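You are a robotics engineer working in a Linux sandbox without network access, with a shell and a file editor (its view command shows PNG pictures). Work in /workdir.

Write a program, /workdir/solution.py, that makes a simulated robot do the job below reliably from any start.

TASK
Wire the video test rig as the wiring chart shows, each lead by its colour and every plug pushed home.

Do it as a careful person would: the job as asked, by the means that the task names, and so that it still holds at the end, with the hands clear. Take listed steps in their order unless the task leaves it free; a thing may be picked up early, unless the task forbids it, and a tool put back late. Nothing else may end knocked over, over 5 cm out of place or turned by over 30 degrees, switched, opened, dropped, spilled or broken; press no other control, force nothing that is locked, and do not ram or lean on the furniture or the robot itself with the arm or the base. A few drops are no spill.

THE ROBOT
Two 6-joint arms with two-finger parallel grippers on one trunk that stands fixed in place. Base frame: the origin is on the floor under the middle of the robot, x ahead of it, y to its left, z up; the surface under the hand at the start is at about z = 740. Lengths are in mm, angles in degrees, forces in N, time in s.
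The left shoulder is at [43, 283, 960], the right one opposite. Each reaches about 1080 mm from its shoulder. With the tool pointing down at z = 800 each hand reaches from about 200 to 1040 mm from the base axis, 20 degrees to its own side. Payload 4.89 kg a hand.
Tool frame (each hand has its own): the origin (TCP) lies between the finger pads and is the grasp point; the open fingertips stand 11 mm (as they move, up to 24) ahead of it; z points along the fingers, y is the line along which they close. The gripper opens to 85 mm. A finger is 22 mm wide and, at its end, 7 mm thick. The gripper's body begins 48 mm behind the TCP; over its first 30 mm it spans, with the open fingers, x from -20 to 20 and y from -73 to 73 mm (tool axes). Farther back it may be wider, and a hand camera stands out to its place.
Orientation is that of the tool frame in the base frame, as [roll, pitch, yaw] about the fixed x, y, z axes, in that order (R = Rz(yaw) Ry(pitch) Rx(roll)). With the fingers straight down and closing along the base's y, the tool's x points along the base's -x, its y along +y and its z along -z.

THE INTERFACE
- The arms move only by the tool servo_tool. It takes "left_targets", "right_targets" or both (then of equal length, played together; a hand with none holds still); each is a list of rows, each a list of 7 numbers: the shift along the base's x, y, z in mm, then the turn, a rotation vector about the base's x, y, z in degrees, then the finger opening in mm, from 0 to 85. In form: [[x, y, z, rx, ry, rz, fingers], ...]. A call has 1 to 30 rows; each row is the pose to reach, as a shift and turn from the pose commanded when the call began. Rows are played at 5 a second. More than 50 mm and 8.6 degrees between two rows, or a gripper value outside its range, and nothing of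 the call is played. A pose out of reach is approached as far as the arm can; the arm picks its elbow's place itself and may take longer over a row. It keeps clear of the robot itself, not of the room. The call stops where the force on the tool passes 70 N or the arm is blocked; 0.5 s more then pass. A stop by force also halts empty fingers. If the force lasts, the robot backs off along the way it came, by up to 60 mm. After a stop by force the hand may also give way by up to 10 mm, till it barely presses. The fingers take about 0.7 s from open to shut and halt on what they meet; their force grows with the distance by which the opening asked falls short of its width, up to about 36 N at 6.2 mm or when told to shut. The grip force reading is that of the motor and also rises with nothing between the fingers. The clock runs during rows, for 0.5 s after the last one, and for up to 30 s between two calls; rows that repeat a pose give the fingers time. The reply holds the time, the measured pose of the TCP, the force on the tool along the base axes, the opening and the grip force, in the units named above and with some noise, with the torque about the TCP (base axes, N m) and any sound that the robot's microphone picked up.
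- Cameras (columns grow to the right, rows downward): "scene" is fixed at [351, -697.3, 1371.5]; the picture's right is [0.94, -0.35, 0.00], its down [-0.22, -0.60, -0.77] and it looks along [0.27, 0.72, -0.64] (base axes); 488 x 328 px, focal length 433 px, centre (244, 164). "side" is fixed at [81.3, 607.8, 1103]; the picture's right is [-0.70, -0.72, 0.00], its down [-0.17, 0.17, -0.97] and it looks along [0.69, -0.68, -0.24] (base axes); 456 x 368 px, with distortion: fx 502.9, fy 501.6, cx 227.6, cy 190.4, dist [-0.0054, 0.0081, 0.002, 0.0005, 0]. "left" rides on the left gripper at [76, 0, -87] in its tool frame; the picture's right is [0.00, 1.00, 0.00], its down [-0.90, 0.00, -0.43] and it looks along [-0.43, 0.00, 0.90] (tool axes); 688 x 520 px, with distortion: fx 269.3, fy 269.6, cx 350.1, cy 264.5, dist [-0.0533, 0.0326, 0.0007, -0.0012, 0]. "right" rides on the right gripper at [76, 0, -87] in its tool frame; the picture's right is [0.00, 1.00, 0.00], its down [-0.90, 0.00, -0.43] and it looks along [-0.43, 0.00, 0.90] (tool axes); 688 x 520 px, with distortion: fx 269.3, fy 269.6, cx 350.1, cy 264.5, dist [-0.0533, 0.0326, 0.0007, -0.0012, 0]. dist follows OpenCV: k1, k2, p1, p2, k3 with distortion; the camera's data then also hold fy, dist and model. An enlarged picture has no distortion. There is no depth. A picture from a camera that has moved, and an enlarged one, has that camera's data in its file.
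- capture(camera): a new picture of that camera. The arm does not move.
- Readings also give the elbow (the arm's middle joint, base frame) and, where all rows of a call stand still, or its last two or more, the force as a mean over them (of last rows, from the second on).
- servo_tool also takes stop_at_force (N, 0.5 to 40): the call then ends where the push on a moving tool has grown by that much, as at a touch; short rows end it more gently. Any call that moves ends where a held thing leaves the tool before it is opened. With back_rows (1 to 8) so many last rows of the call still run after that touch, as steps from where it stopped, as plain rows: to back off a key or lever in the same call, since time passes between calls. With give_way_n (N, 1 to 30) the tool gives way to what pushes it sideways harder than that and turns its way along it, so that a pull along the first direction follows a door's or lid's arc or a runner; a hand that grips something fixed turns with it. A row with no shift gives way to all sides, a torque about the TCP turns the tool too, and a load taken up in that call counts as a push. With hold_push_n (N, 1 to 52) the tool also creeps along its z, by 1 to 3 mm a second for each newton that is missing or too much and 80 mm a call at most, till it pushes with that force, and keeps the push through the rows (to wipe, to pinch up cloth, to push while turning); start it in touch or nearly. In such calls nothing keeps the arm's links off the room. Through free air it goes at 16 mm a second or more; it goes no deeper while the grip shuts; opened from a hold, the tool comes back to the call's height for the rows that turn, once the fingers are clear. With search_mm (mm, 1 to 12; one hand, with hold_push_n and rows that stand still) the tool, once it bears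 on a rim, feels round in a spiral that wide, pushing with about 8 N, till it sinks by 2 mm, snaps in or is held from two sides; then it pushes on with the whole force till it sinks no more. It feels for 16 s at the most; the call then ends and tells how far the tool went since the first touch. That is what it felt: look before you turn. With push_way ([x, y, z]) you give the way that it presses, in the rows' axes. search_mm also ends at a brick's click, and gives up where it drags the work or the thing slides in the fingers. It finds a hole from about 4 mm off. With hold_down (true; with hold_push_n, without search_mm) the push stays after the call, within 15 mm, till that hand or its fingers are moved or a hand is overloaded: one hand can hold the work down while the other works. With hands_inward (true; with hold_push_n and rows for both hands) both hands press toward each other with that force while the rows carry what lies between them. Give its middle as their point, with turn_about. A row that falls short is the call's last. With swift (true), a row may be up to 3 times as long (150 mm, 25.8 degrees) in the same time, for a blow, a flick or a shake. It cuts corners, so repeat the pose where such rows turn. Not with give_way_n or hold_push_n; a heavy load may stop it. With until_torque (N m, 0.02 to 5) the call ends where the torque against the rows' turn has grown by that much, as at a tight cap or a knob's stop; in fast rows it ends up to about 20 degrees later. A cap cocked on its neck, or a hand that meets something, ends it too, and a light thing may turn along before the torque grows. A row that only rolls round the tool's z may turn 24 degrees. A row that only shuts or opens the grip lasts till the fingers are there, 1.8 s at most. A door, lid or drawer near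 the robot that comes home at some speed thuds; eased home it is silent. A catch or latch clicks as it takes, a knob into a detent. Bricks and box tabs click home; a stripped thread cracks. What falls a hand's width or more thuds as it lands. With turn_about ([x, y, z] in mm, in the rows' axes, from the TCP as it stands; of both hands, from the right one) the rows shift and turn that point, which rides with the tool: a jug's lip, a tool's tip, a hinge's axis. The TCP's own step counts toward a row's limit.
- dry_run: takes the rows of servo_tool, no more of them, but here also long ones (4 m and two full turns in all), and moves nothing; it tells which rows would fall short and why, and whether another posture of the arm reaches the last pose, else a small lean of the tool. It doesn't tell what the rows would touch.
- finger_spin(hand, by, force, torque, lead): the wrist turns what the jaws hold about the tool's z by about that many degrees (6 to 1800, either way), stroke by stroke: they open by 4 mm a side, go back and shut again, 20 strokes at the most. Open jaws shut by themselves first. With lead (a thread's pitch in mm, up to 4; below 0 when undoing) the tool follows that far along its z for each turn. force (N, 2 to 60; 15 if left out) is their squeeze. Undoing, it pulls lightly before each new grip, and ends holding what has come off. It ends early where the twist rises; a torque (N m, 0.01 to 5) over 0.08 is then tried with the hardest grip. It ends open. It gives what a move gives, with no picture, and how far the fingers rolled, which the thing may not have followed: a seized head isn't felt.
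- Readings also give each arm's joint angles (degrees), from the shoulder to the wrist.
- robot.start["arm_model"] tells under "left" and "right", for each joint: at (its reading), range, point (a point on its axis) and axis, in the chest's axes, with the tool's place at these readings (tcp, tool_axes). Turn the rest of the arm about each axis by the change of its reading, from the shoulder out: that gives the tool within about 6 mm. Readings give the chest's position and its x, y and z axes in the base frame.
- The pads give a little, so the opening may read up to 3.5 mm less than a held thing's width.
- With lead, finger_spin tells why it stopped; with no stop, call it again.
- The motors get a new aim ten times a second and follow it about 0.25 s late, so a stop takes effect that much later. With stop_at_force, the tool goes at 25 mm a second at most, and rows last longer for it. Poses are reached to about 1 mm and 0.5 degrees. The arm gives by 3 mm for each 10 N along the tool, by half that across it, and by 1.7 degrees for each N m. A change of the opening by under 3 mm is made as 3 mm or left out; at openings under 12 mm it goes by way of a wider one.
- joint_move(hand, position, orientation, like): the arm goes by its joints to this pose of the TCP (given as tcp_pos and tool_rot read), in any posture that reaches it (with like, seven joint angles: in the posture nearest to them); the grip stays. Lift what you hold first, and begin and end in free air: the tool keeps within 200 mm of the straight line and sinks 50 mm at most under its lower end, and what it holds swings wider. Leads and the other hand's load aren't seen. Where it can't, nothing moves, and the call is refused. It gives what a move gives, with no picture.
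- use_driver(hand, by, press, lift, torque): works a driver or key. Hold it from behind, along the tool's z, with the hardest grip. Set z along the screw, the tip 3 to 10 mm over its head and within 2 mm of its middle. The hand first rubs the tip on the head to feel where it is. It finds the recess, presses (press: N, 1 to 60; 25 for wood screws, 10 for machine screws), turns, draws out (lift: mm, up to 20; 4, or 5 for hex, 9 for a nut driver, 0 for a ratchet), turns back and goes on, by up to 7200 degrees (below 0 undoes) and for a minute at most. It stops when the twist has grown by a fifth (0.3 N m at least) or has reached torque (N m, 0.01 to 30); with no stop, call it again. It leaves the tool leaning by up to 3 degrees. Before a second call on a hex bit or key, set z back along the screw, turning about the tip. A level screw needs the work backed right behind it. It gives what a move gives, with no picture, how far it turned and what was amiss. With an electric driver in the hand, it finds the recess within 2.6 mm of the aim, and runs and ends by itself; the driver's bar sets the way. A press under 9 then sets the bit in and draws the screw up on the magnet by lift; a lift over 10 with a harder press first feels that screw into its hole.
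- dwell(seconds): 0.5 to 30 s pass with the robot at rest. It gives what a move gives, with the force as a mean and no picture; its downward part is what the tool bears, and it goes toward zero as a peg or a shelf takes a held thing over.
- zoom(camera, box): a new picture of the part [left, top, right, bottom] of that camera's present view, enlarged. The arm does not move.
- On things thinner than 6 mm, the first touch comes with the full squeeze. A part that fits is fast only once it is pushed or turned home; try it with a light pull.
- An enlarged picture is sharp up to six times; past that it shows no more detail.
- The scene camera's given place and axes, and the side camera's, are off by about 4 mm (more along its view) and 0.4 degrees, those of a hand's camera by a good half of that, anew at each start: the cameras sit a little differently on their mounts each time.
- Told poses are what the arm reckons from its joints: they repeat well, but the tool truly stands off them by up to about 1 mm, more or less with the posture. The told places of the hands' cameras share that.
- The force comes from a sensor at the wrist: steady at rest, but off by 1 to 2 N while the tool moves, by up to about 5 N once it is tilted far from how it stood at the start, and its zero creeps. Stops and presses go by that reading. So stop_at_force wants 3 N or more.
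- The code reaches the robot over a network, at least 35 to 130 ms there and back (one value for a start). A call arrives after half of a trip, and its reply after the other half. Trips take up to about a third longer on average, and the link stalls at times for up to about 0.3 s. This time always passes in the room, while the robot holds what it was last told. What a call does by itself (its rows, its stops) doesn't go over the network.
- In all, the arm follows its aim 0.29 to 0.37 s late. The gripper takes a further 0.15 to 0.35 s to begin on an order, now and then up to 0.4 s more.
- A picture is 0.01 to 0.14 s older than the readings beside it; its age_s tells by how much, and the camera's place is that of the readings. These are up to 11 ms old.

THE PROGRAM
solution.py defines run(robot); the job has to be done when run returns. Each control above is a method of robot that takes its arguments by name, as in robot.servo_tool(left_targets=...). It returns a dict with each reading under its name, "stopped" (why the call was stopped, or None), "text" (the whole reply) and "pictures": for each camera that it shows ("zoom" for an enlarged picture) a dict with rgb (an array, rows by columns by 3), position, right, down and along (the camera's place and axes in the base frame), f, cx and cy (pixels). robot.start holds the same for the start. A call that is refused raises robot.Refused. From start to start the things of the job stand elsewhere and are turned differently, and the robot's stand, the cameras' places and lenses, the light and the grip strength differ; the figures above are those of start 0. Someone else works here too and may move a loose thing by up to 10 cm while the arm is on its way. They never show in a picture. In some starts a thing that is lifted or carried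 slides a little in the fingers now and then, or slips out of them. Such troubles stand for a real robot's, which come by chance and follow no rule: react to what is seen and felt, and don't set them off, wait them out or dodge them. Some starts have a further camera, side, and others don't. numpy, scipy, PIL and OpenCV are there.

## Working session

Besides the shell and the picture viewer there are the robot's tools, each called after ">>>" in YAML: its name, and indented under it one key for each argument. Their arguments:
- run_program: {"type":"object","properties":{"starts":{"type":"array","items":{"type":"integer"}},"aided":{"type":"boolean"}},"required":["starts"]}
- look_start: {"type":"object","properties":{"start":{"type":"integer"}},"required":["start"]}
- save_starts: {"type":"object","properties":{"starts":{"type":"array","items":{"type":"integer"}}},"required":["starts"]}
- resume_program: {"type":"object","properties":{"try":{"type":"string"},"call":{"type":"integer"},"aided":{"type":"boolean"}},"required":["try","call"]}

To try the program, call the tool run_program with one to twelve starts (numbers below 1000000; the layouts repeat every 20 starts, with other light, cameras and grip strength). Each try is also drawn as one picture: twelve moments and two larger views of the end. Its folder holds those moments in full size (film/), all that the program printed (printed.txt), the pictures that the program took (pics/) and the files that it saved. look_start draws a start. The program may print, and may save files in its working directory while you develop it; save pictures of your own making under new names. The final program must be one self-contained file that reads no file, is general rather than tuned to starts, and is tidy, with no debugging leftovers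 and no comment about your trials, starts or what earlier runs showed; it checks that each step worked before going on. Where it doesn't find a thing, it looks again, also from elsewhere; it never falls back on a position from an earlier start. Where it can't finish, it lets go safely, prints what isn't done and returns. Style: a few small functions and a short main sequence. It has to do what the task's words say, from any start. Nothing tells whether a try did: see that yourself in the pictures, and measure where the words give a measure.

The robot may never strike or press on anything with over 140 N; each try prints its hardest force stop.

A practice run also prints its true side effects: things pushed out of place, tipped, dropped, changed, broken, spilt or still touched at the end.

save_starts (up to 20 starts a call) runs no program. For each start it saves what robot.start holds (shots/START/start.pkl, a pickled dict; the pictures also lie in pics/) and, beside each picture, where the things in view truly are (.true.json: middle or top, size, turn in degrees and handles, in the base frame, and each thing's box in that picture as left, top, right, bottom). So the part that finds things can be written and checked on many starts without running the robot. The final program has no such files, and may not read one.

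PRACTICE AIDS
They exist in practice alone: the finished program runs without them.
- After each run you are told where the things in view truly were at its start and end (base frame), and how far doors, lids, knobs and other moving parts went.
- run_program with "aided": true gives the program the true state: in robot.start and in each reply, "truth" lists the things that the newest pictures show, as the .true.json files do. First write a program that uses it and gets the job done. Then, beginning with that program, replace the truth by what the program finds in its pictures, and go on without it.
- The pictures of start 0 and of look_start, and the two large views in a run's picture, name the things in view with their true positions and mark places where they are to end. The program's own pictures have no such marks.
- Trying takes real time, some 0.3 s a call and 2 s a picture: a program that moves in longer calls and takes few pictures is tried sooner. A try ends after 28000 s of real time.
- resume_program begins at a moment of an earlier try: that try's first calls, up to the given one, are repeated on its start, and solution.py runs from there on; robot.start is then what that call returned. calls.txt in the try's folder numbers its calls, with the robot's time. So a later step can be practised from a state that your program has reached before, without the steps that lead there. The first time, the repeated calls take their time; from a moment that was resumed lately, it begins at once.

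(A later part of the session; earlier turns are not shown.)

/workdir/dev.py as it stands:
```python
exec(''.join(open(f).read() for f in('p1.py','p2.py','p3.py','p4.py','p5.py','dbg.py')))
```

```bash
cd /workdir; cat p3.py p4.py
```

```text
# ---------------------------------------------------------------- finding things

def distinct(finds, apart):
    """Of (score, pose) pairs, the best ones that lie apart from each other."""
    kept = []
    for score, pose in sorted(finds, key=lambda find: -find[0]):
        if all(distance(pose, other) > apart for _, other in kept):
            kept.append((score, pose))
    return kept


def mat_area(view):
    """1 for the pixels within the mat's outline, else 0."""
    bare = cv2.morphologyEx((likeness(view.rgb, "mat") > 0.5).astype(np.uint8), cv2.MORPH_OPEN, np.ones((5, 5)))
    patches = cv2.findContours(bare, cv2.RETR_EXTERNAL, cv2.CHAIN_APPROX_SIMPLE)[0]
    patches = [p for p in patches if cv2.contourArea(p) > 0.01 * bare.size]
    return cv2.fillConvexPoly(bare * 0, cv2.convexHull(np.vstack(patches)), 1) if patches else bare


# Round a plug's middle, seen from above: its two flanks, its tail, and the free room beside and before it.
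ZONES = np.array([grid(np.linspace(*xs, 7), ys).reshape(-1, 3) for xs, ys in (
    ((-13, 13), (3.2, 5.2)), ((-13, 13), (-3.2, -5.2)), ((-26, -17), (-2, 2)),
    ((-13, 13), (10, 13)), ((-13, 13), (-10, -13)), ((18, 25), (-3.5, 3.5)))])


def find_plugs(view, mat, colour, xs, ys):
    """Scores and middles of the plugs of a colour that lie within xs and ys of the mat's frame."""
    image = likeness(view.rgb, colour) * mat_area(view)
    spots = apply(mat, grid(np.arange(*xs, 1.5), np.arange(*ys, 1.5)) + UP * RADIUS)
    spots = spots[sample(cv2.blur(image, (5, 5)), view.project(spots)) > 0.6][:30000]
    finds = []
    for yaw in range(0, 360, 10) if len(spots) else ():
        pixels = view.project(spots[:, None] + apply(frame(yaw=yaw), ZONES.reshape(-1, 3)))
        left, right, tail, *room = sample(image, pixels).reshape(len(spots), len(ZONES), -1).mean(2).T
        scores = np.minimum(left, right) * (0.7 + 0.3 * tail) - 0.5 * np.max(room, 0)
        finds += [(score, frame(spot, yaw)) for score, spot in zip(scores[scores > 0.5], spots[scores > 0.5])]
    return distinct(finds, 28)


def fit_plug(views, colour, pose, spread):
    """The pose of a plug refined by its outline, and how clearly that shows."""
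    sights = [(view, likeness(view.rgb, colour), outline(view, pose, [PLUG_BODY, PLUG_TAIL])) for view in views]
    return fit(sights, pose, spread)


def fit_loose(views, colour, middle):
    """The same for a plug that may rest on other leads, from its middle as the first view has it on the mat."""
    ray = views[0].position - middle[:3, 3]
    guesses = [frame(height * ray / ray[2]) @ middle @ frame((BODY / 2, 0, 0)) for height in (0, 12, 24, 36)]
    pose, _ = max((fit_plug(views, colour, guess, (2, 2, 4, 0, 10, 6)) for guess in guesses), key=lambda f: f[1])
    return fit_plug(views, colour, pose, (1, 1, 2, 0, 4, 2))


def fit_held(view, colour, pose):
    """The same for a plug between the pads, which may have slid or tipped: by its colour, then by its edges."""
    def refine(image, start, groups, spread, blur):
        points, normals = (np.vstack(parts) for parts in zip(*(outline(view, start, solids) for solids in groups)))
        free = (abs(points[:, 1]) < RADIUS - 0.1) | (points[:, 0] < 4 - BODY)     # the pads mirror the rest
        return fit([(view, image, (points[free], normals[free]))], start, spread, blur)

    def by_colour(slide, tip):
        start = pose @ frame((slide - GRIP_AT, 0, 0), pitch=tip) @ frame((GRIP_AT, 0, 0))
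        return refine(likeness(view.rgb, colour), start, [[PLUG_BODY, PLUG_TAIL]], (4, 0.2, 0.5, 0, 3, 0), 1.6)

    best, contrast = by_colour(0, 0)
    if contrast < 0.25:
        best, contrast = max((by_colour(*guess) for guess in product((0, 8), range(-24, 25, 8))), key=lambda f: f[1])
    groups = [PLUG_BODY, PLUG_TAIL, PLUG_PIN], [PLUG_BODY[PLUG_BODY[:, 2] > RADIUS - 0.1]], [PLUG_BODY[-8:]]
    return refine(view.rgb / 255, best, groups, (1.5, 0.2, 1.0, 0, 2, 0.5), 0.6)[0], contrast


def find_sockets(view, rig, depths, ys):
    """Scores and poses of the empty sockets that face the robot, within depths and ys of the rig's frame."""
    zs, ys = np.arange(-7, 7.1, 0.5), np.arange(*ys, 0.5)
    radius = np.hypot(*np.meshgrid(zs, zs))
    pattern = cv2.GaussianBlur(((radius > HOLE) & (radius < RING)).astype(np.float32), (0, 0), 1)
    mask, finds = (radius < RING + 1).astype(np.float32), []
    for depth in np.arange(*depths, 0.75):
        strip = brightness(view.flatten(rig @ frame((depth, 0, SOCKET_HEIGHT), pitch=90), zs, ys))
        scores = cv2.matchTemplate(strip, pattern, cv2.TM_CCOEFF_NORMED, mask=mask)[0]
        finds += [(score, rig @ frame((depth, y + 7, SOCKET_HEIGHT)))
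                  for score, y in zip(scores, ys) if 0.62 < score < 1]
    return distinct(finds, 28)


def fit_socket(view, pose, spread):
    """The pose of a socket refined by its ring and hole, and how clearly they show."""
    (ring, outward), (hole, inward) = (outline(view, pose, [circle(0, r, 16)]) for r in (RING, HOLE))
    edges = np.vstack([ring, hole]), np.vstack([outward, -inward])
    return fit([(view, brightness(view.rgb), edges)], pose, spread)


def chart_dots(view):
    """Columns and hues of the chart's row of coloured dots, from left to right, or None."""
    balanced = (cv2.blur(view.rgb, (3, 3)) / np.median(view.rgb, (0, 1))).astype(np.float32)
    chroma, hue = np.ptp(balanced, axis=2), (cv2.cvtColor(balanced, cv2.COLOR_RGB2HSV)[..., 0] + 30) % 360
    for least, size in product((0.2, 0.14), (9, 7, 11)):
        disc = cv2.getStructuringElement(cv2.MORPH_ELLIPSE, (size, size))
        strong = (chroma > np.maximum(least, cv2.dilate(chroma, disc) / 2)).astype(np.uint8)
        boxes, middles = cv2.connectedComponentsWithStats(cv2.morphologyEx(strong, cv2.MORPH_OPEN, disc))[2:]
        dots = middles[boxes[:, 2:4].max(1) < 2.4 * size].round().astype(int)
        dots = max((dots[abs(dots[:, 1] - v) < size] for _, v in dots), key=len, default=[])
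        if len(dots) == 2 * len(HUES):
            us, vs = dots[np.argsort(-dots[:, 0])].T
            if np.diff(np.sort(hue[vs, us]))[::2].max() < 12:
                return us, hue[vs, us]
    return None


def read_chart(columns, hues, ys):
    """The colour that the chart gives to each socket, whose places ys run from left to right, or None."""
    colours = [COLOURS[rank // 2] for rank in np.argsort(np.argsort(hues))]
    # White dots hardly show on the paper: they are the two that the drawing, made to scale, leaves over.
    misfit, white = min((np.polyfit(columns, np.delete(ys, pair), 1, full=True)[1][0], pair)
                        for pair in combinations(range(len(ys)), 2))
    for place in white:
        colours.insert(place, "white")
    return colours if misfit < len(columns) * 6 ** 2 else None


# ---------------------------------------------------------------- the survey
# The rig's frame lies on the mat below the row of sockets, with x into the boxes and y to the left.

class Failure(Exception):
    """A step that the job can't do without has not worked."""


@dataclass
class Socket:
    pose: np.ndarray
    colour: str
    filled: bool = False


def move_both(arms, rig, place, pitch):
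    """Takes the hands to a place left of the rig's middle and to its mirror image."""
    arms.move({hand: rig @ frame(np.multiply(place, (1, side, 1)), pitch=pitch) @ FINGERS_DOWN
               for hand, side in HANDS.items()})


def look_both(arms, rig, aim):
    """Pictures from the hands of a point left of the rig's middle and of its mirror image."""
    return [arms.look(hand, apply(rig, np.multiply(aim, (1, side, 1))), 410) for hand, side in HANDS.items()]


def feel_mat(arms, rig, view):
    """The mat's height, by a light touch on its barest place."""
    xs, ys = np.arange(-200, -40), np.arange(0, 320)
    bare = np.pad(likeness(view.flatten(rig, xs, ys), "mat") > 0.5, 1).astype(np.uint8)
    i, j = np.unravel_index(cv2.distanceTransform(bare, cv2.DIST_L2, 5).argmax(), bare.shape)
    arms.move({"left": rig @ frame((xs[i - 1], ys[j - 1], TIP + 45)) @ FINGERS_DOWN})
    if not any(arms.shift("left", -40 * UP, 2, stop_at_force=4) for _ in range(3)):
        raise Failure("the mat was not felt")
    height = arms.pose("left")[2, 3] - TIP
    arms.shift("left", 100 * UP, 40)
    return height


def find_mat(arms):
    """A first frame for the rig: on the mat, at the middle of the hindmost lead."""
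    table = frame((0, 0, TABLE))
    for x, y in (640, 200), (540, 300), (740, 160):
        move_both(arms, table, (x, y, 460), 5)
        if not all(map(arms.calibrate, HANDS)):
            continue
        views = look_both(arms, table, (x + 40, y - 30, 0))
        leads = [distinct([find for view in views for find in find_plugs(view, table, colour, (300, 1100), (-650, 650))
                           if find[0] > 0.85], 50) for colour in COLOURS]
        ends = np.array([[pose[:3, 3] for _, pose in lead] for lead in leads if len(lead) == 2])
        if len(ends) >= 4:
            along = ends[:, 0] - ends[:, 1]
            rig = frame(yaw=np.degrees(np.median(np.arctan(-along[:, 0] / along[:, 1]))))
            middles = apply(inv(rig), ends.mean(1))
            rig = rig @ frame((middles[:, 0].max(), middles[:, 1].mean(), TABLE))
            rig[2, 3] = feel_mat(arms, rig, views[0])
            return rig
    raise Failure("the leads were not found")


def scan_sockets(arms, rig):
    """Poses of the empty sockets seen so far, the clearest first, from one pair of places after another."""
    finds = []
    for place in (-100, 170, 190), (-130, 230, 220), (-150, 120, 200):
        move_both(arms, rig, place, 25)
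        for view in look_both(arms, rig, (10, place[1], SOCKET_HEIGHT)):
            finds += find_sockets(view, rig, (-60, 120), (-420, 420))
        yield [pose for _, pose in distinct(finds, 28)]


def find_row(arms, mat):
    """The rig's frame and the poses of all sockets, from left to right."""
    for poses in scan_sockets(arms, mat):
        points = np.array([pose[:3, 3] for pose in poses[:2 * len(COLOURS)]])
        if len(points) == 2 * len(COLOURS):
            x, y, _ = apply(inv(mat), points).T
            slope, depth = np.polyfit(y, x, 1)
            middle = (y.max() + y.min()) / 2
            rig = mat @ frame((depth + slope * middle, middle, 0), -np.degrees(np.arctan(slope)))
            return rig, [frame(point, yaw_of(rig)) for point in points[np.argsort(-y)]]
    raise Failure("not all sockets were found")


def find_again(arms, rig, socket):
    """Takes note of where an empty socket is now, in case its box has shifted."""
    for poses in scan_sockets(arms, rig):
        for pose in poses:
            if abs(across(socket.pose, pose)) < 15 and distance(socket.pose, pose) < 40:
                socket.pose = pose
                return


def survey(arms):
    """The rig's frame, and its sockets with the colours that the chart gives them."""
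    rig, poses = find_row(arms, find_mat(arms))
    for x, z in (-150, 330), (-200, 380), (-130, 280):
        arms.move({"left": rig @ frame((x, 30, z), pitch=62) @ FINGERS_DOWN,
                   "right": rig @ frame((-150, -280, 250)) @ FINGERS_DOWN})
        dots = chart_dots(arms.look("left", apply(rig, (200, 30, 260)), 330))
        colours = dots and read_chart(*dots, [across(rig, pose) for pose in poses])
        if colours:
            return rig, [Socket(pose, colour) for pose, colour in zip(poses, colours)]
    raise Failure("the chart could not be read")


def overviews(arms, rig):
    """Pictures of the mat and the sockets from both hands, from one pair of places after another."""
    for place in (-80, 190, 250), (-60, 260, 300), (-110, 120, 300):
        move_both(arms, rig, place, -5)
        yield look_both(arms, rig, (-140, place[1], 0))


def find_loose(arms, rig, sockets, colour):
    """The middles of a lead's loose plugs, from left to right."""
    finds, filled = [], [socket.pose for socket in sockets if socket.colour == colour and socket.filled]
    for views in overviews(arms, rig):
        finds += [find for view in views for find in find_plugs(view, rig, colour, (-330, -14), (-420, 420))
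                  if all(distance(find[1], socket) > 60 for socket in filled)]
        finds = distinct(finds, 28)[:2 - len(filled)]
        if len(filled) + sum(score > 0.65 for score, _ in finds) == 2:
            break
    return sorted((pose for _, pose in finds), key=lambda pose: -across(rig, pose))


def wiring_order(arms, rig, sockets):
    """The colours so ordered that no plugged lead loops round a loose plug; else the hindmost comes first."""
    loose = {colour: find_loose(arms, rig, sockets, colour) for colour in COLOURS}

    def cost(colour):
        left, right = (across(rig, socket.pose) for socket in sockets if socket.colour == colour)
        ys = np.array([across(rig, plug) for other in loose if other != colour for plug in loose[other]])
        covered = np.maximum(np.minimum(left - ys, ys - right) + 30, 0).sum()
        return covered - 0.01 * sum((inv(rig) @ plug)[0, 3] for plug in loose[colour])

    while loose:
        colour = min(loose, key=cost)
        del loose[colour]
        yield colour


def inspect(arms, rig, sockets):
    """For each socket, how far its plug is seen to stand short of home; infinite where none is seen."""
    gaps = np.full(len(sockets), np.inf)
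    for views in overviews(arms, rig):
        for (k, socket), view in product(enumerate(sockets), views):
            if abs(across(rig, socket.pose) - across(rig, frame(view.position))) < 200:
                plug, contrast = fit_plug([view], socket.colour, socket.pose @ frame((-3, 0, 0)), (4, 2, 0, 0, 0, 0))
                if contrast > 0.25 and distance(plug, socket.pose) < PIN:
                    gaps[k] = min(gaps[k], -(inv(socket.pose) @ plug)[0, 3])
        if gaps.max() < HOME:
            break
    return gaps
```

```bash
cd /workdir; cat hook.py mk.sh mkres.py tr.sh; ls runs | tail -15
```

```text
# ---- debugging hooks (development only)
import pickle, time, sys, traceback
np.set_printoptions(precision=1,suppress=True,linewidth=200)
LOG=[]; CTX={}
def _now(): return CTX['arms'].reply['time'] if 'arms' in CTX else 0
TRACE=open('trace.txt','w') if __name__!='solution' else sys.stdout
def say(*a): print('%5.0f'%_now(),*a,file=TRACE,flush=True)
def _rel(p): return inv(CTX['rig'])@p if 'rig' in CTX else p
def _ang(p): y,l,q=Rotation.from_matrix(p[:3,:3]).as_euler('ZXY',degrees=True); return np.array([y,l,-q])
_init=Arms.__init__
def _i(self,robot): _init(self,robot); CTX['arms']=self
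Arms.__init__=_i
_look=Arms.look
def _l(self,hand,point,width):
    zoom=self.robot.zoom; got={}
    class R:
        def zoom(_,**k): got.update(zoom(**k)); return got
    real=self.robot; self.robot=R()
    try: v=_look(self,hand,point,width)
    finally: self.robot=real
    v.n=len(LOG)
    LOG.append(dict(who=sys._getframe(1).f_code.co_name,hand=hand,tool=self.pose(hand),gap=self.reply[hand+'_finger_gap'],point=np.array(point),t=self.reply['time'],
        jpg=cv2.imencode('.jpg',np.ascontiguousarray(got['pictures']['zoom']['rgb']),[1,95,cv2.IMWRITE_JPEG_SAMPLING_FACTOR,cv2.IMWRITE_JPEG_SAMPLING_FACTOR_444])[1],position=v.position.copy(),axes=v.axes,f=v.focal,c=v.centre,fits=[],truth=got.get('truth')))
    return v
Arms.look=_l
_servo=Arms.servo
def _s(self,**k):
    st=_servo(self,**k); r=self.reply; CTX['calls']=CTX.get('calls',0)+1
    f=sys._getframe(1); who=f.f_code.co_name
    while f.f_back and who in('_m','move','shift','grip','<genexpr>','<dictcomp>'): f=f.f_back; who=f.f_code.co_name
    hs=[h for h in HANDS if h+'_targets' in k]
    extra=[l[:200] for l in r['text'].split('\n') if not l.startswith(('left','right','chest','time')) and 'changed by as much' not in l and not l.startswith('stopped')]
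    LOG.append(dict(who='servo',by=who,t=r['time'],tool={h:self.pose(h) for h in hs},F={h:r[h+'_ft_force'] for h in hs},stop=r['stopped'],extra=extra,gaps={h:r[h+'_finger_gap'] for h in hs},sf=k.get('stop_at_force')))
    big=max(norm(r[h+'_ft_force']) for h in hs)>7
    if extra or big or who in('draw_out','close_on') and ('one' in FAULTS or 'later' in FAULTS) or (st and who!='feel_mat') or k.get('hold_push_n') or (k.get('stop_at_force') and who not in('feel_mat','carry','pick')):
        say('  ',who,*['%s %s F%s g%.1f'%(h[0],_rel(self.pose(h))[:3,3] if who not in('enter','press_home','rock') else 'tip %s'%apply(inv(CTX['ring'])@self.pose(h)@CTX['held'],(PIN,0,0)),np.array(r[h+'_ft_force']),r[h+'_finger_gap']) for h in hs],('STOP' if 'the force on the tool' in r['stopped'] and k.get('stop_at_force') else 'STOP! '+r['stopped'][:75]) if st else '',*extra)
    return st
Arms.servo=_s
_move=Arms.move
def _m(self,goals,*a,**k):
    if 'drop' in FAULTS and any(self.holds(h) for h in goals):
        f=sys._getframe(1)
        while f.f_code.co_name.startswith('<'): f=f.f_back
        who=f.f_code.co_name; CTX['leg']=CTX.get('leg',0)+1 if CTX.get('last')==who else 0; CTX['last']=who
        p={('carry',0):0.3,('carry',1):0.25}.get((who,CTX['leg']),0.05 if who in('carry','insert','line_up') and 'late' in FAULTS else 0)
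        if 'later' in FAULTS: p=0.12 if who in('insert','line_up') or (who=='carry' and CTX['leg']==3) else 0
        if 'every' in FAULTS: p={('carry',0):0.4,('carry',1):1}.get((who,CTX['leg']),0)
        if RNG.random()<p and CTX.get('drops',0)<(7 if 'every' in FAULTS else 4) and CTX.get('dropped')!=CTX.get('colour'):
            CTX['drops']=CTX.get('drops',0)+1; CTX['dropped']=CTX.get('colour')
            fr=RNG.uniform(0.5 if CTX['leg']==0 else 0.1,0.6 if 'every' in FAULTS and CTX['leg'] else 1); P=self.paths(goals,3)
            _move(self,{h:p[int(fr*(len(p)-1))] for h,p in P.items()},*a,**k)
            h=RNG.choice([h for h in goals if self.holds(h)]); say('   FAULT drop',h,who,CTX['leg'],'%.1f'%fr,_rel(self.pose(h))[:3,3]); self.grip(h,17); self.grip(h,0)
            return False
    else: CTX['last']=None
    ok=_move(self,goals,*a,**k)
    if ok and max(distance(self.pose(h),g) for h,g in goals.items())>5: say('   MOVE SHORT in',sys._getframe(1).f_code.co_name,{h:(self.pose(h)-g)[:3,3] for h,g in goals.items()})
    return ok
Arms.move=_m
_fp=fit_loose
def fit_loose(views,colour,pose):
    p,c=_fp(views,colour,pose); d=inv(pose)@p
    for view in views: LOG[view.n]['fits'].append(('plug',colour,pose,p,c))
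    say('   #%d,%d plug %s c%.2f a%s at %s'%(views[0].n,views[1].n,colour,c,_ang(_rel(p)),_rel(p)[:3,3])); return p,c
_in=inspect
def inspect(arms,rig,sockets):
    g=_in(arms,rig,sockets); say('inspect',g,[int(s.filled) for s in sockets]); print('snapped',sum(s.filled for s in sockets),'max gap %.1f'%max(g)); return g
_fh=fit_held
def fit_held(view,colour,pose):
    p,c=_fh(view,colour,pose); d=inv(pose)@p
    LOG[view.n]['fits'].append(('plug',colour,pose,p,c)); CTX['held']=inv(LOG[view.n]['tool'])@p
    say('   #%d held %s c%.2f d%s a%s'%(view.n,colour,c,d[:3,3],_ang(d))); return p,c
_fs=fit_socket
def fit_socket(view,pose,spread):
    p,c=_fs(view,pose,spread); d=inv(pose)@p; CTX['ring']=p
    LOG[view.n]['fits'].append(('ring',None,pose,p,c))
    say('   #%d ring c%.2f d%s at %s'%(view.n,c,d[:3,3],_rel(p)[:3,3])); return p,c
_sv=survey
def survey(arms):
    rig,sockets=_sv(arms); CTX['rig']=rig; CTX['sockets']=sockets
    say('rig',rig[:3,3],'%.1f'%yaw_of(rig),arms.mount,''.join(s.colour[0] for s in sockets)); say(np.array([_rel(s.pose)[:2,3] for s in sockets]).T)
    LOG.append(dict(who='rig',rig=rig,sockets=[(s.pose.copy(),s.colour) for s in sockets],mount=dict(arms.mount))); return rig,sockets
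_gr=plan_grasp
def plan_grasp(rig,plug,solid,cords):
    r=_gr(rig,plug,solid,cords)
    say('   plan',*['%s %s clear %.1f cords %.1f |'%((inv(plug)@t)[:2,3],_ang(inv(plug)@t@FINGERS_DOWN)[1:],clearance(t,solid),clearance(t,cords)) for t in r[:2]]); return r
_fl=flanked
def flanked(plug,cords):
    r=_fl(plug,cords)
    if r: say('   FLANKED')
    return r
def _trace(name):
    f=globals()[name]
    def g(*a,**k):
        say(name,*[x for x in a if isinstance(x,str)],*[x.colour for x in a if isinstance(x,Socket)],*[x for x in a if isinstance(x,(int,np.integer))])
        if name=='wire': CTX['colour']=a[-1]
        r=f(*a,**k)
        if name=='wire' and 'one' in FAULTS: raise Failure('one')
        if name in('pick','insert','carry') and (r is None or r is False): say('  ->',name,r)
        return r
    globals()[name]=g
for _n in('wire','take','pick','insert','carry','put_down'): _trace(_n)
_fa=find_again
def find_again(arms,rig,socket):
    p=socket.pose; _fa(arms,rig,socket); say('   again',socket.colour,(inv(p)@socket.pose)[:3,3] if p is not socket.pose else 'NOT FOUND')
_cl=choose_lean
def choose_lean(*a):
    l=_cl(*a)
    if l: say('   lean',l)
    return l
FAULTS=set()
RNG=np.random.default_rng(1)
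_lu=line_up
def line_up(arms,hand,held,socket,lean):
    held=_lu(arms,hand,held,socket,lean)
    if held is not None and 'aim' in FAULTS and RNG.random()<0.5:
        if RNG.random()<0.2:
            a=RNG.uniform(0,7); r=RNG.uniform(1.5,3.5); off=frame((0,r*np.cos(a),r*np.sin(a))); say('   FAULT aim',off[:3,3])
        else:
            p=RNG.choice([-1,1])*RNG.uniform(5,11); off=frame((PIN,0,0))@frame(pitch=p)@frame((-PIN,0,0)); say('   FAULT pitch %.0f'%p)
        held=held@off; CTX['held']=held
    return held
_run=run
def run(robot):
    if 'left' not in robot.start.get('pictures',{}):
        robot.start['pictures']={h:robot.capture(camera=h)['pictures'][h] for h in HANDS}
        robot.start.setdefault('arm_model',{h:{'point':[[60,420*s,0]]} for h,s in HANDS.items()})
    global RNG; RNG=np.random.default_rng(int(robot.start['pictures']['left']['rgb'].sum())%100000)
    try: _run(robot)
    except Exception: traceback.print_exc(file=sys.stdout)
    finally:
        say('END'); pickle.dump(LOG,open('log.pkl','wb'))
cd /workdir && cat p1.py p2.py p3.py p4.py p5.py hook.py | sed "s/^FAULTS=set()/FAULTS='$*'.split()/" > solution.py && python -c "import solution"
# python mkres.py RUN TIME colour[,colour] ATTEMPT [faults]  -> solution.py that goes on from that moment
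exec(open('dev.py').read())
import sys,os,re
run,t,cols,att=sys.argv[1],float(sys.argv[2]),sys.argv[3].split(','),int(sys.argv[4])
L=loadlog(run); R=[e for e in L if e['who']=='rig'][0]
S=[[p,c,False] for p,c in R['sockets']]; last=None
for e in L:
    if e.get('t',0)>t: break
    for k,c,p0,p,con in (e['fits'] if 'jpg' in e else []):
        if k=='ring' and con>0.25: last=min(S,key=lambda s:distance(s[0],p)); last[0]=p
    if e['who']=='servo' and any('snap' in x for x in e['extra']): last[2]=True
tint={e['hand']:np.array(e['tint']).tolist() for e in L if 'jpg' in e and e['who']!='calibrate'}
os.system('sh mk.sh '+' '.join(sys.argv[5:]))
s=open('solution.py').read().replace('for attempt in range(10):','for attempt in range(CTX.pop("att",0),10):')
s+=f'''
def survey(arms):
    arms.mount={{h:np.array(m) for h,m in {({h:m.tolist() for h,m in R['mount'].items()})}.items()}}; arms.tint={{h:np.array(m,np.float32) for h,m in {tint}.items()}}
    rig=np.array({R['rig'].tolist()}); sockets=[Socket(np.array(p),c,f) for p,c,f in {[(p.tolist(),c,f) for p,c,f in S]}]
    CTX.update(rig=rig,sockets=sockets,att={att}); LOG.append(dict(who='rig',rig=rig,sockets=[(s.pose.copy(),s.colour) for s in sockets],mount=dict(arms.mount)))
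    return rig,sockets
def wiring_order(*a): return {cols}
'''
open('solution.py','w').write(s)
print([int(s[2]) for s in S])
C=open(f'runs/{run}/calls.txt').read().split('\n')
print('\n'.join(l[:110] for l in C if (m:=re.search(r'([\d.]+) s',l)) and abs(float(m.group(1))-t)<5))
# usage: sh tr.sh RUNDIRPREFIX from to
d=$(ls -d runs/$1* | tail -1); f=$d/trace.txt; [ -f $f ] || f=$d/printed.txt
awk -v a=$2 -v b=$3 '$1>=a && $1<=b' $f | sed 's/STOP stopped in row [0-9]* ([a-z]* hand): the force on the to*/STOP/' | cut -c1-${4:-170}
037_start243
037_start244
037_start245
037_start246
037_start250
038_start246
039_start245
040_start247
040_start248
040_start249
040_start251
040_start253
040_start254
040_start255
040_start270
```

```bash
cd /workdir; cat p1.py p2.py p3.py p4.py p5.py > solution.py; cmp solution.py sol_v3.py && python -c "import solution" && echo ok
```

```text
ok
```

>>> run_program:
  starts: [100,101,102,103,104,105,106,107,108,109]

```text
start 100: the program ran to its end; ended at 1002 s after 424 calls; force stops 0; side effects: none; picture: runs/041_start100/film.png
truly, at the start (base frame, mm): video lead middle [742.0, 48.0, 753.0]; jack plug middle [742.0, 280.0, 756.0], turned -59.0 degrees; jack plug middle [742.0, -184.0, 756.0], turned -20.0 degrees; audio lead middle [711.0, -98.0, 753.0]; jack plug middle [711.0, 134.0, 756.0], turned -62.0 degrees; jack plug middle [711.0, -330.0, 756.0], turned -53.0 degrees; video lead middle [680.0, 36.0, 753.0]; jack plug middle [680.0, 268.0, 756.0], turned -62.0 degrees; jack plug middle [680.0, -196.0, 756.0], turned -53.0 degrees; video lead middle [649.0, -84.0, 753.0]; jack plug middle [649.0, 148.0, 756.0], turned -63.0 degrees; jack plug middle [649.0, -316.0, 756.0], turned -32.0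 degrees; audio lead middle [618.0, 54.0, 753.0]; jack plug middle [618.0, 286.0, 756.0], turned -40.0 degrees; jack plug middle [618.0, -178.0, 756.0], turned -24.0 degrees; video lead middle [587.0, -96.0, 753.0]
truly, at the end (base frame, mm): video lead middle [652.0, -39.0, 769.0]; jack plug middle [771.0, 43.0, 792.0], turned -7.0 degrees; jack plug middle [771.0, -122.0, 792.0], turned -147.0 degrees; audio lead middle [650.0, 191.0, 770.0]; jack plug middle [771.0, 241.0, 792.0], turned 46.0 degrees; jack plug middle [771.0, 139.0, 792.0], turned -146.0 degrees; video lead middle [651.0, -251.0, 770.0]; jack plug middle [771.0, -198.0, 792.0], turned -23.0 degrees; jack plug middle [771.0, -310.0, 792.0], turned 178.0 degrees; video lead middle [664.0, -25.0, 778.0]; jack plug middle [771.0, 107.0, 792.0], turned 58.0 degrees; jack plug middle [771.0, -154.0, 792.0], turned 160.0 degrees; audio lead middle [650.0, 229.0, 771.0]; jack plug middle [771.0, 285.0, 792.0], turned -114.0 degrees; jack plug middle [771.0, 171.0, 791.0], turned 175.0 degrees; video lead middle [650.0, -20.0, 770.0]

start 101: the program ran to its end; ended at 916 s after 388 calls; force stops 0; side effects: none; picture: runs/041_start101/film.png
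truly, at the start (base frame, mm): video lead middle [735.0, -6.0, 753.0]; jack plug middle [736.0, 226.0, 756.0], turned -68.0 degrees; jack plug middle [735.0, -238.0, 756.0], turned -14.0 degrees; audio lead middle [704.0, -152.0, 753.0]; jack plug middle [704.0, 80.0, 756.0], turned -70.0 degrees; jack plug middle [703.0, -384.0, 756.0], turned -48.0 degrees; video lead middle [673.0, -18.0, 753.0]; jack plug middle [674.0, 214.0, 756.0], turned -70.0 degrees; jack plug middle [673.0, -250.0, 756.0], turned -48.0 degrees; video lead middle [642.0, -138.0, 753.0]; jack plug middle [643.0, 94.0, 756.0], turned -67.0 degrees; jack plug middle [641.0, -370.0, 756.0], turned -25.0 degrees; audio lead middle [611.0, 0.0, 753.0]; jack plug middle [612.0, 232.0, 756.0], turned -39.0 degrees; jack plug middle [611.0, -232.0, 756.0], turned -19.0 degrees; video lead middle [580.0, -150.0, 753.0]
truly, at the end (base frame, mm): video lead middle [645.0, -93.0, 769.0]; jack plug middle [764.0, -13.0, 792.0], turned 63.0 degrees; jack plug middle [763.0, -177.0, 792.0], turned 105.0 degrees; audio lead middle [644.0, 137.0, 770.0]; jack plug middle [764.0, 187.0, 792.0], turned 53.0 degrees; jack plug middle [764.0, 83.0, 792.0], turned 161.0 degrees; video lead middle [643.0, -307.0, 770.0]; jack plug middle [763.0, -253.0, 792.0], turned -89.0 degrees; jack plug middle [763.0, -364.0, 792.0], turned -167.0 degrees; video lead middle [656.0, -79.0, 778.0]; jack plug middle [764.0, 51.0, 792.0], turned -55.0 degrees; jack plug middle [763.0, -209.0, 792.0], turned 97.0 degrees; audio lead middle [643.0, 175.0, 772.0]; jack plug middle [765.0, 231.0, 792.0], turned -135.0 degrees; jack plug middle [764.0, 115.0, 792.0], turned 45.0 degrees; video lead middle [643.0, -75.0,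 770.0]

start 102: the program ran to its end; ended at 909 s after 385 calls; force stops 0; side effects: none; picture: runs/041_start102/film.png
truly, at the start (base frame, mm): video lead middle [679.0, 102.0, 753.0]; jack plug middle [678.0, 334.0, 756.0], turned -68.0 degrees; jack plug middle [680.0, -130.0, 756.0], turned -14.0 degrees; audio lead middle [649.0, -44.0, 753.0]; jack plug middle [648.0, 188.0, 756.0], turned -69.0 degrees; jack plug middle [649.0, -276.0, 756.0], turned -47.0 degrees; video lead middle [617.0, 90.0, 753.0]; jack plug middle [616.0, 322.0, 756.0], turned -69.0 degrees; jack plug middle [618.0, -142.0, 756.0], turned -47.0 degrees; video lead middle [586.0, -30.0, 753.0]; jack plug middle [586.0, 202.0, 756.0], turned -66.0 degrees; jack plug middle [587.0, -262.0, 756.0], turned -25.0 degrees; audio lead middle [555.0, 108.0, 753.0]; jack plug middle [554.0, 340.0, 756.0], turned -39.0 degrees; jack plug middle [556.0, -124.0, 756.0], turned -18.0 degrees; video lead middle [525.0, -42.0, 753.0]
truly, at the end (base frame, mm): video lead middle [589.0, 15.0, 769.0]; jack plug middle [707.0, 96.0, 792.0], turned 63.0 degrees; jack plug middle [708.0, -68.0, 792.0], turned 161.0 degrees; audio lead middle [586.0, 245.0, 770.0]; jack plug middle [706.0, 295.0, 792.0], turned 79.0 degrees; jack plug middle [707.0, 192.0, 792.0], turned -170.0 degrees; video lead middle [588.0, -198.0, 770.0]; jack plug middle [708.0, -144.0, 792.0], turned 23.0 degrees; jack plug middle [709.0, -256.0, 792.0], turned 162.0 degrees; video lead middle [600.0, 29.0, 778.0]; jack plug middle [707.0, 160.0, 792.0], turned 43.0 degrees; jack plug middle [708.0, -100.0, 792.0], turned -160.0 degrees; audio lead middle [585.0, 283.0, 772.0]; jack plug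 middle [705.0, 339.0, 792.0], turned 154.0 degrees; jack plug middle [707.0, 224.0, 792.0], turned 2.0 degrees; video lead middle [587.0, 33.0, 770.0]

start 103: the program ran to its end; ended at 943 s after 403 calls; force stops 0; side effects: none; picture: runs/041_start103/film.png
truly, at the start (base frame, mm): video lead middle [692.0, 198.0, 753.0]; jack plug middle [692.0, 430.0, 756.0], turned -59.0 degrees; jack plug middle [692.0, -34.0, 756.0], turned -20.0 degrees; audio lead middle [661.0, 52.0, 753.0]; jack plug middle [661.0, 284.0, 756.0], turned -62.0 degrees; jack plug middle [661.0, -180.0, 756.0], turned -53.0 degrees; video lead middle [630.0, 186.0, 753.0]; jack plug middle [630.0, 418.0, 756.0], turned -62.0 degrees; jack plug middle [630.0, -46.0, 756.0], turned -53.0 degrees; video lead middle [599.0, 66.0, 753.0]; jack plug middle [599.0, 298.0, 756.0], turned -63.0 degrees; jack plug middle [599.0, -166.0, 756.0], turned -32.0 degrees; audio lead middle [568.0, 204.0, 753.0]; jack plug middle [568.0, 436.0, 756.0], turned -40.0 degrees; jack plug middle [568.0, -28.0, 756.0], turned -24.0 degrees; video lead middle [537.0, 54.0, 753.0]
truly, at the end (base frame, mm): video lead middle [602.0, 111.0, 769.0]; jack plug middle [720.0, 192.0, 792.0], turned 75.0 degrees; jack plug middle [721.0, 28.0, 792.0], turned 103.0 degrees; audio lead middle [600.0, 341.0, 770.0]; jack plug middle [721.0, 391.0, 792.0], turned 83.0 degrees; jack plug middle [721.0, 288.0, 792.0], turned -91.0 degrees; video lead middle [600.0, -102.0, 770.0]; jack plug middle [721.0, -48.0, 792.0], turned -47.0 degrees; jack plug middle [721.0, -160.0, 792.0], turned -161.0 degrees; video lead middle [613.0, 125.0, 778.0]; jack plug middle [721.0, 256.0,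 792.0], turned 23.0 degrees; jack plug middle [721.0, -4.0, 792.0], turned 107.0 degrees; audio lead middle [599.0, 381.0, 772.0]; jack plug middle [721.0, 435.0, 792.0], turned 115.0 degrees; jack plug middle [721.0, 320.0, 792.0], turned -87.0 degrees; video lead middle [600.0, 130.0, 770.0]

start 104: the program ran to its end; ended at 900 s after 391 calls; force stops 0; side effects: none; picture: runs/041_start104/film.png
truly, at the start (base frame, mm): video lead middle [787.0, 141.0, 753.0]; jack plug middle [785.0, 373.0, 756.0], turned -67.0 degrees; jack plug middle [788.0, -91.0, 756.0], turned -14.0 degrees; audio lead middle [756.0, -5.0, 753.0]; jack plug middle [755.0, 227.0, 756.0], turned -69.0 degrees; jack plug middle [758.0, -237.0, 756.0], turned -47.0 degrees; video lead middle [725.0, 129.0, 753.0]; jack plug middle [723.0, 361.0, 756.0], turned -69.0 degrees; jack plug middle [726.0, -103.0, 756.0], turned -47.0 degrees; video lead middle [694.0, 9.0, 753.0]; jack plug middle [693.0, 241.0, 756.0], turned -66.0 degrees; jack plug middle [696.0, -223.0, 756.0], turned -25.0 degrees; audio lead middle [663.0, 146.0, 753.0]; jack plug middle [661.0, 378.0, 756.0], turned -39.0 degrees; jack plug middle [664.0, -86.0, 756.0], turned -18.0 degrees; video lead middle [632.0, -4.0, 753.0]
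truly, at the end (base frame, mm): video lead middle [697.0, 54.0, 769.0]; jack plug middle [815.0, 135.0, 792.0], turned 76.0 degrees; jack plug middle [816.0, -28.0, 792.0], turned -169.0 degrees; audio lead middle [693.0, 283.0, 770.0]; jack plug middle [814.0, 335.0, 792.0], turned 61.0 degrees; jack plug middle [815.0, 230.0, 792.0], turned -89.0 degrees; video lead middle [697.0, -160.0, 770.0]; jack plug middle [816.0, -104.0, 792.0], turned 56.0 degrees; jack plug middle [817.0, -217.0, 792.0], turned 150.0 degrees; video lead middle [708.0, 68.0, 778.0]; jack plug middle [815.0, 199.0, 792.0], turned 69.0 degrees; jack plug middle [816.0, -60.0, 792.0], turned 168.0 degrees; audio lead middle [693.0, 324.0, 771.0]; jack plug middle [814.0, 378.0, 792.0], turned -167.0 degrees; jack plug middle [814.0, 263.0, 792.0], turned -88.0 degrees; video lead middle [695.0, 72.0, 770.0]

start 105: the program ran to its end; ended at 901 s after 385 calls; force stops 0; side effects: none; picture: runs/041_start105/film.png
truly, at the start (base frame, mm): video lead middle [692.0, 148.0, 753.0]; jack plug middle [692.0, 380.0, 756.0], turned -59.0 degrees; jack plug middle [692.0, -84.0, 756.0], turned -20.0 degrees; audio lead middle [661.0, 2.0, 753.0]; jack plug middle [661.0, 234.0, 756.0], turned -62.0 degrees; jack plug middle [661.0, -230.0, 756.0], turned -53.0 degrees; video lead middle [630.0, 136.0, 753.0]; jack plug middle [630.0, 368.0, 756.0], turned -62.0 degrees; jack plug middle [630.0, -96.0, 756.0], turned -53.0 degrees; video lead middle [599.0, 16.0, 753.0]; jack plug middle [599.0, 248.0, 756.0], turned -63.0 degrees; jack plug middle [599.0, -216.0, 756.0], turned -32.0 degrees; audio lead middle [568.0, 154.0, 753.0]; jack plug middle [568.0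, 386.0, 756.0], turned -40.0 degrees; jack plug middle [568.0, -78.0, 756.0], turned -24.0 degrees; video lead middle [537.0, 4.0, 753.0]
truly, at the end (base frame, mm): video lead middle [602.0, 61.0, 769.0]; jack plug middle [720.0, 142.0, 792.0], turned 75.0 degrees; jack plug middle [720.0, -22.0, 792.0], turned 98.0 degrees; audio lead middle [600.0, 291.0, 770.0]; jack plug middle [721.0, 341.0, 792.0], turned 55.0 degrees; jack plug middle [720.0, 238.0, 792.0], turned -176.0 degrees; video lead middle [600.0, -153.0, 770.0]; jack plug middle [720.0, -98.0, 792.0], turned -53.0 degrees; jack plug middle [720.0, -210.0, 792.0], turned 171.0 degrees; video lead middle [613.0, 76.0, 778.0]; jack plug middle [720.0, 206.0, 792.0], turned 52.0 degrees; jack plug middle [720.0, -54.0, 792.0], turned -123.0 degrees; audio lead middle [599.0, 330.0, 772.0]; jack plug middle [720.0, 385.0, 792.0], turned 128.0 degrees; jack plug middle [720.0, 270.0, 792.0], turned -10.0 degrees; video lead middle [600.0, 79.0, 770.0]

start 106: the program ran to its end; ended at 895 s after 396 calls; force stops 0; side effects: none; picture: runs/041_start106/film.png
truly, at the start (base frame, mm): video lead middle [677.0, -7.0, 753.0]; jack plug middle [679.0, 225.0, 756.0], turned -68.0 degrees; jack plug middle [676.0, -239.0, 756.0], turned -14.0 degrees; audio lead middle [645.0, -152.0, 753.0]; jack plug middle [647.0, 79.0, 756.0], turned -70.0 degrees; jack plug middle [644.0, -385.0, 756.0], turned -48.0 degrees; video lead middle [615.0, -18.0, 753.0]; jack plug middle [617.0, 214.0, 756.0], turned -70.0 degrees; jack plug middle [614.0, -250.0, 756.0], turned -48.0 degrees; video lead middle [583.0, -138.0, 753.0]; jack plug middle [585.0, 94.0, 756.0], turned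 -67.0 degrees; jack plug middle [582.0, -370.0, 756.0], turned -25.0 degrees; audio lead middle [554.0, 0.0, 753.0]; jack plug middle [555.0, 232.0, 756.0], turned -40.0 degrees; jack plug middle [552.0, -232.0, 756.0], turned -19.0 degrees; video lead middle [521.0, -150.0, 753.0]
truly, at the end (base frame, mm): video lead middle [587.0, -93.0, 769.0]; jack plug middle [705.0, -12.0, 792.0], turned 80.0 degrees; jack plug middle [705.0, -177.0, 792.0], turned 100.0 degrees; audio lead middle [586.0, 137.0, 770.0]; jack plug middle [707.0, 186.0, 792.0], turned 75.0 degrees; jack plug middle [706.0, 83.0, 792.0], turned -176.0 degrees; video lead middle [584.0, -305.0, 770.0]; jack plug middle [704.0, -253.0, 792.0], turned 26.0 degrees; jack plug middle [703.0, -365.0, 792.0], turned -140.0 degrees; video lead middle [598.0, -79.0, 778.0]; jack plug middle [706.0, 51.0, 792.0], turned 11.0 degrees; jack plug middle [704.0, -209.0, 792.0], turned -145.0 degrees; audio lead middle [586.0, 176.0, 772.0]; jack plug middle [707.0, 230.0, 792.0], turned 130.0 degrees; jack plug middle [707.0, 115.0, 792.0], turned 3.0 degrees; video lead middle [584.0, -75.0, 770.0]

start 107: the program ran to its end; ended at 889 s after 387 calls; force stops 0; side effects: none; picture: runs/041_start107/film.png
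truly, at the start (base frame, mm): video lead middle [728.0, 193.0, 753.0]; jack plug middle [730.0, 425.0, 756.0], turned -68.0 degrees; jack plug middle [725.0, -39.0, 756.0], turned -15.0 degrees; audio lead middle [695.0, 48.0, 753.0]; jack plug middle [697.0, 279.0, 756.0], turned -70.0 degrees; jack plug middle [692.0, -185.0, 756.0], turned -48.0 degrees; video lead middle [665.0, 182.0, 753.0]; jack plug middle [668.0, 414.0, 756.0], turned -70.0 degrees; jack plug middle [663.0, -50.0, 756.0], turned -48.0 degrees; video lead middle [633.0, 62.0, 753.0]; jack plug middle [636.0, 294.0, 756.0], turned -67.0 degrees; jack plug middle [631.0, -170.0, 756.0], turned -26.0 degrees; audio lead middle [604.0, 200.0, 753.0]; jack plug middle [606.0, 432.0, 756.0], turned -40.0 degrees; jack plug middle [601.0, -32.0, 756.0], turned -19.0 degrees; video lead middle [571.0, 51.0, 753.0]
truly, at the end (base frame, mm): video lead middle [637.0, 107.0, 769.0]; jack plug middle [756.0, 187.0, 792.0], turned 79.0 degrees; jack plug middle [754.0, 23.0, 792.0], turned 96.0 degrees; audio lead middle [637.0, 337.0, 770.0]; jack plug middle [758.0, 386.0, 792.0], turned 73.0 degrees; jack plug middle [757.0, 282.0, 792.0], turned -90.0 degrees; video lead middle [632.0, -106.0, 770.0]; jack plug middle [753.0, -53.0, 792.0], turned 52.0 degrees; jack plug middle [752.0, -165.0, 792.0], turned -126.0 degrees; video lead middle [648.0, 121.0, 778.0]; jack plug middle [757.0, 251.0, 792.0], turned 69.0 degrees; jack plug middle [754.0, -9.0, 792.0], turned 107.0 degrees; audio lead middle [637.0, 378.0, 771.0]; jack plug middle [759.0, 430.0, 792.0], turned -151.0 degrees; jack plug middle [757.0, 315.0, 792.0], turned -89.0 degrees; video lead middle [634.0, 126.0, 770.0]

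start 108: the program ran to its end; ended at 907 s after 385 calls; force stops 0; side effects: none; picture: runs/041_start108/film.png
truly, at the start (base frame, mm): video lead middle [689.0, 192.0, 753.0]; jack plug middle [692.0, 424.0, 756.0], turned -69.0 degrees; jack plug middle [685.0, -40.0, 756.0], turned -15.0 degrees; audio lead middle [656.0, 46.0, 753.0]; jack plug middle [659.0, 278.0, 756.0], turned -70.0 degrees; jack plug middle [652.0, -186.0, 756.0], turned -48.0 degrees; video lead middle [627.0, 181.0, 753.0]; jack plug middle [630.0, 413.0, 756.0], turned -70.0 degrees; jack plug middle [623.0, -51.0, 756.0], turned -48.0 degrees; video lead middle [594.0, 61.0, 753.0]; jack plug middle [597.0, 293.0, 756.0], turned -68.0 degrees; jack plug middle [590.0, -171.0, 756.0], turned -26.0 degrees; audio lead middle [565.0, 200.0, 753.0]; jack plug middle [568.0, 431.0, 756.0], turned -40.0 degrees; jack plug middle [561.0, -32.0, 756.0], turned -19.0 degrees; video lead middle [532.0, 50.0, 753.0]
truly, at the end (base frame, mm): video lead middle [597.0, 106.0, 769.0]; jack plug middle [717.0, 186.0, 792.0], turned -46.0 degrees; jack plug middle [715.0, 21.0, 792.0], turned 106.0 degrees; audio lead middle [599.0, 336.0, 770.0]; jack plug middle [720.0, 384.0, 792.0], turned 72.0 degrees; jack plug middle [718.0, 281.0, 792.0], turned -93.0 degrees; video lead middle [592.0, -108.0, 770.0]; jack plug middle [713.0, -55.0, 792.0], turned 11.0 degrees; jack plug middle [712.0, -167.0, 792.0], turned 115.0 degrees; video lead middle [609.0, 121.0, 778.0]; jack plug middle [718.0, 250.0, 792.0], turned 31.0 degrees; jack plug middle [714.0, -11.0, 792.0], turned -156.0 degrees; audio lead middle [599.0, 376.0, 772.0]; jack plug middle [721.0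, 428.0, 792.0], turned 106.0 degrees; jack plug middle [719.0, 314.0, 792.0], turned -88.0 degrees; video lead middle [595.0, 125.0, 770.0]

start 109: the program ran to its end; ended at 899 s after 399 calls; force stops 0; side effects: none; picture: runs/041_start109/film.png
truly, at the start (base frame, mm): video lead middle [679.0, 56.0, 753.0]; jack plug middle [682.0, 288.0, 756.0], turned -150.0 degrees; jack plug middle [676.0, -176.0, 756.0], turned 1.0 degrees; audio lead middle [646.0, -89.0, 753.0]; jack plug middle [649.0, 142.0, 756.0], turned -151.0 degrees; jack plug middle [642.0, -321.0, 756.0], turned -5.0 degrees; video lead middle [617.0, 45.0, 753.0]; jack plug middle [620.0, 277.0, 756.0], turned -150.0 degrees; jack plug middle [613.0, -187.0, 756.0], turned -3.0 degrees; video lead middle [584.0, -75.0, 753.0]; jack plug middle [587.0, 157.0, 756.0], turned -146.0 degrees; jack plug middle [581.0, -307.0, 756.0], turned -5.0 degrees; audio lead middle [555.0, 64.0, 753.0]; jack plug middle [559.0, 296.0, 756.0], turned -144.0 degrees; jack plug middle [552.0, -168.0, 756.0], turned -3.0 degrees; video lead middle [522.0, -86.0, 753.0]
truly, at the end (base frame, mm): video lead middle [587.0, -30.0, 769.0]; jack plug middle [707.0, 50.0, 792.0], turned 77.0 degrees; jack plug middle [705.0, -115.0, 792.0], turned 100.0 degrees; audio lead middle [587.0, 199.0, 770.0]; jack plug middle [708.0, 247.0, 792.0], turned 64.0 degrees; jack plug middle [708.0, 145.0, 792.0], turned -125.0 degrees; video lead middle [584.0, -242.0, 769.0]; jack plug middle [704.0, -191.0, 792.0], turned -8.0 degrees; jack plug middle [703.0, -303.0, 792.0], turned -119.0 degrees; video lead middle [599.0, -16.0, 778.0]; jack plug middle [707.0, 113.0, 792.0],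 turned 29.0 degrees; jack plug middle [705.0, -147.0, 792.0], turned 146.0 degrees; audio lead middle [587.0, 238.0, 772.0]; jack plug middle [709.0, 291.0, 792.0], turned 110.0 degrees; jack plug middle [708.0, 177.0, 792.0], turned -48.0 degrees; video lead middle [585.0, -12.0, 770.0]
```

View /workdir/runs/041_start100/film.png

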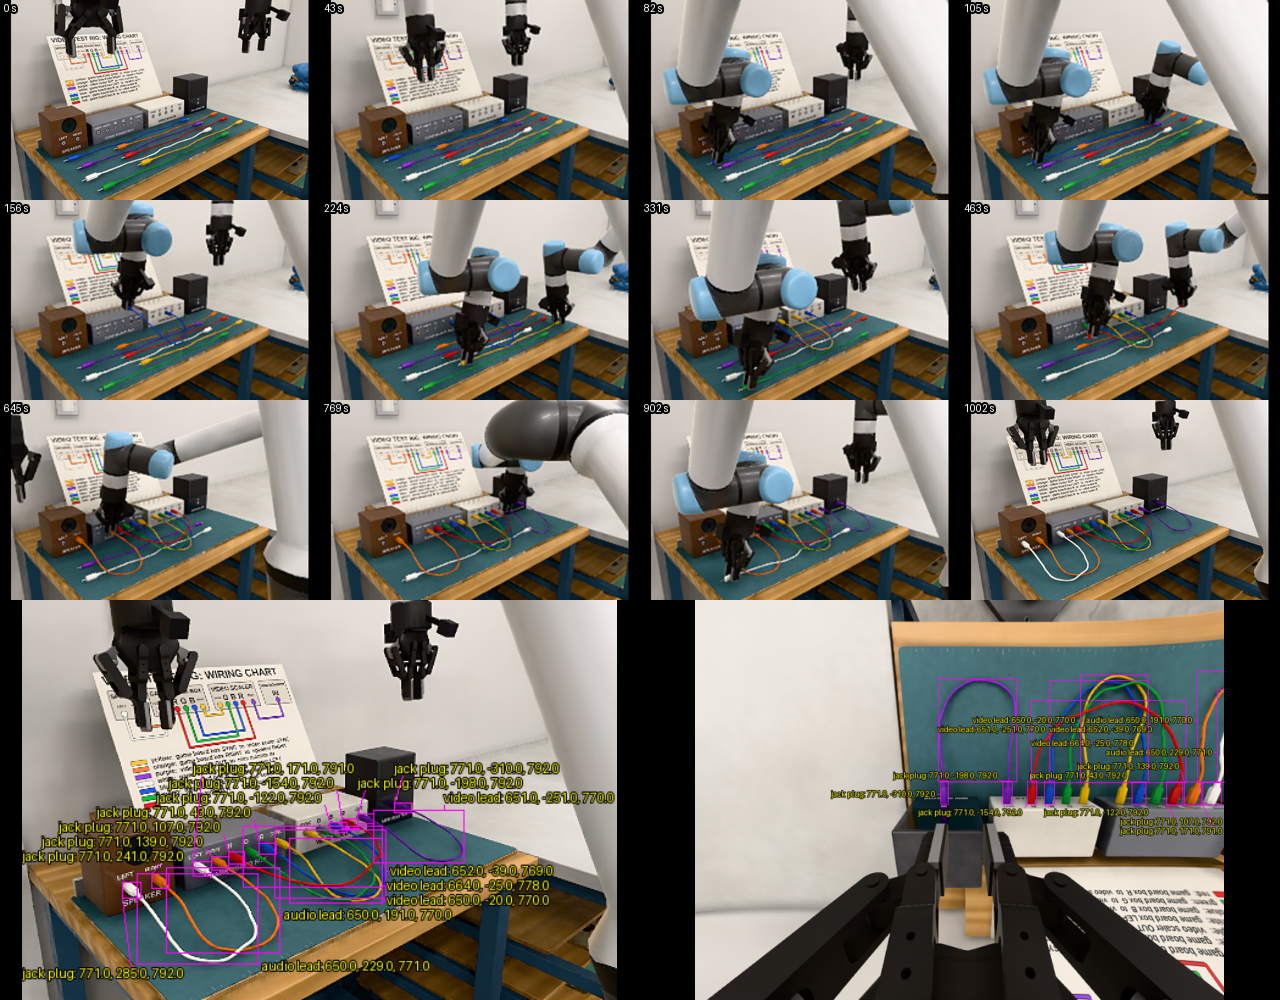

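```bash
cd /workdir; for d in runs/041_*; do echo $d $(wc -c < $d/printed.txt) $(ls $d/pics | wc -l); done; ls runs/041_start100 runs/041_start100/film; ls runs/041_start100/pics | tail -8; tail -5 runs/041_start100/calls.txt | cut -c1-200; grep -c snap runs/041_start100/calls.txt
```

```text
runs/041_start100 0 218
runs/041_start101 0 198
runs/041_start102 0 198
runs/041_start103 0 202
runs/041_start104 0 194
runs/041_start105 0 198
runs/041_start106 0 210
runs/041_start107 0 194
runs/041_start108 0 194
runs/041_start109 0 214
runs/041_start100:
calls.txt
film
film.png
pics
printed.txt
solution.py

runs/041_start100/film:
00_0s.png
01_43s.png
02_82s.png
03_105s.png
04_156s.png
05_224s.png
06_331s.png
07_463s.png
08_645s.png
09_769s.png
10_902s.png
11_1002s.png
473_zoom.json
473_zoom.png
474_zoom.json
474_zoom.png
477_zoom.json
477_zoom.png
478_zoom.json
478_zoom.png
420 999.7 s zoom
421 999.8 s zoom
422 1001.9 s servo_tool
423 1002.0 s zoom
424 1002.1 s zoom
0
```

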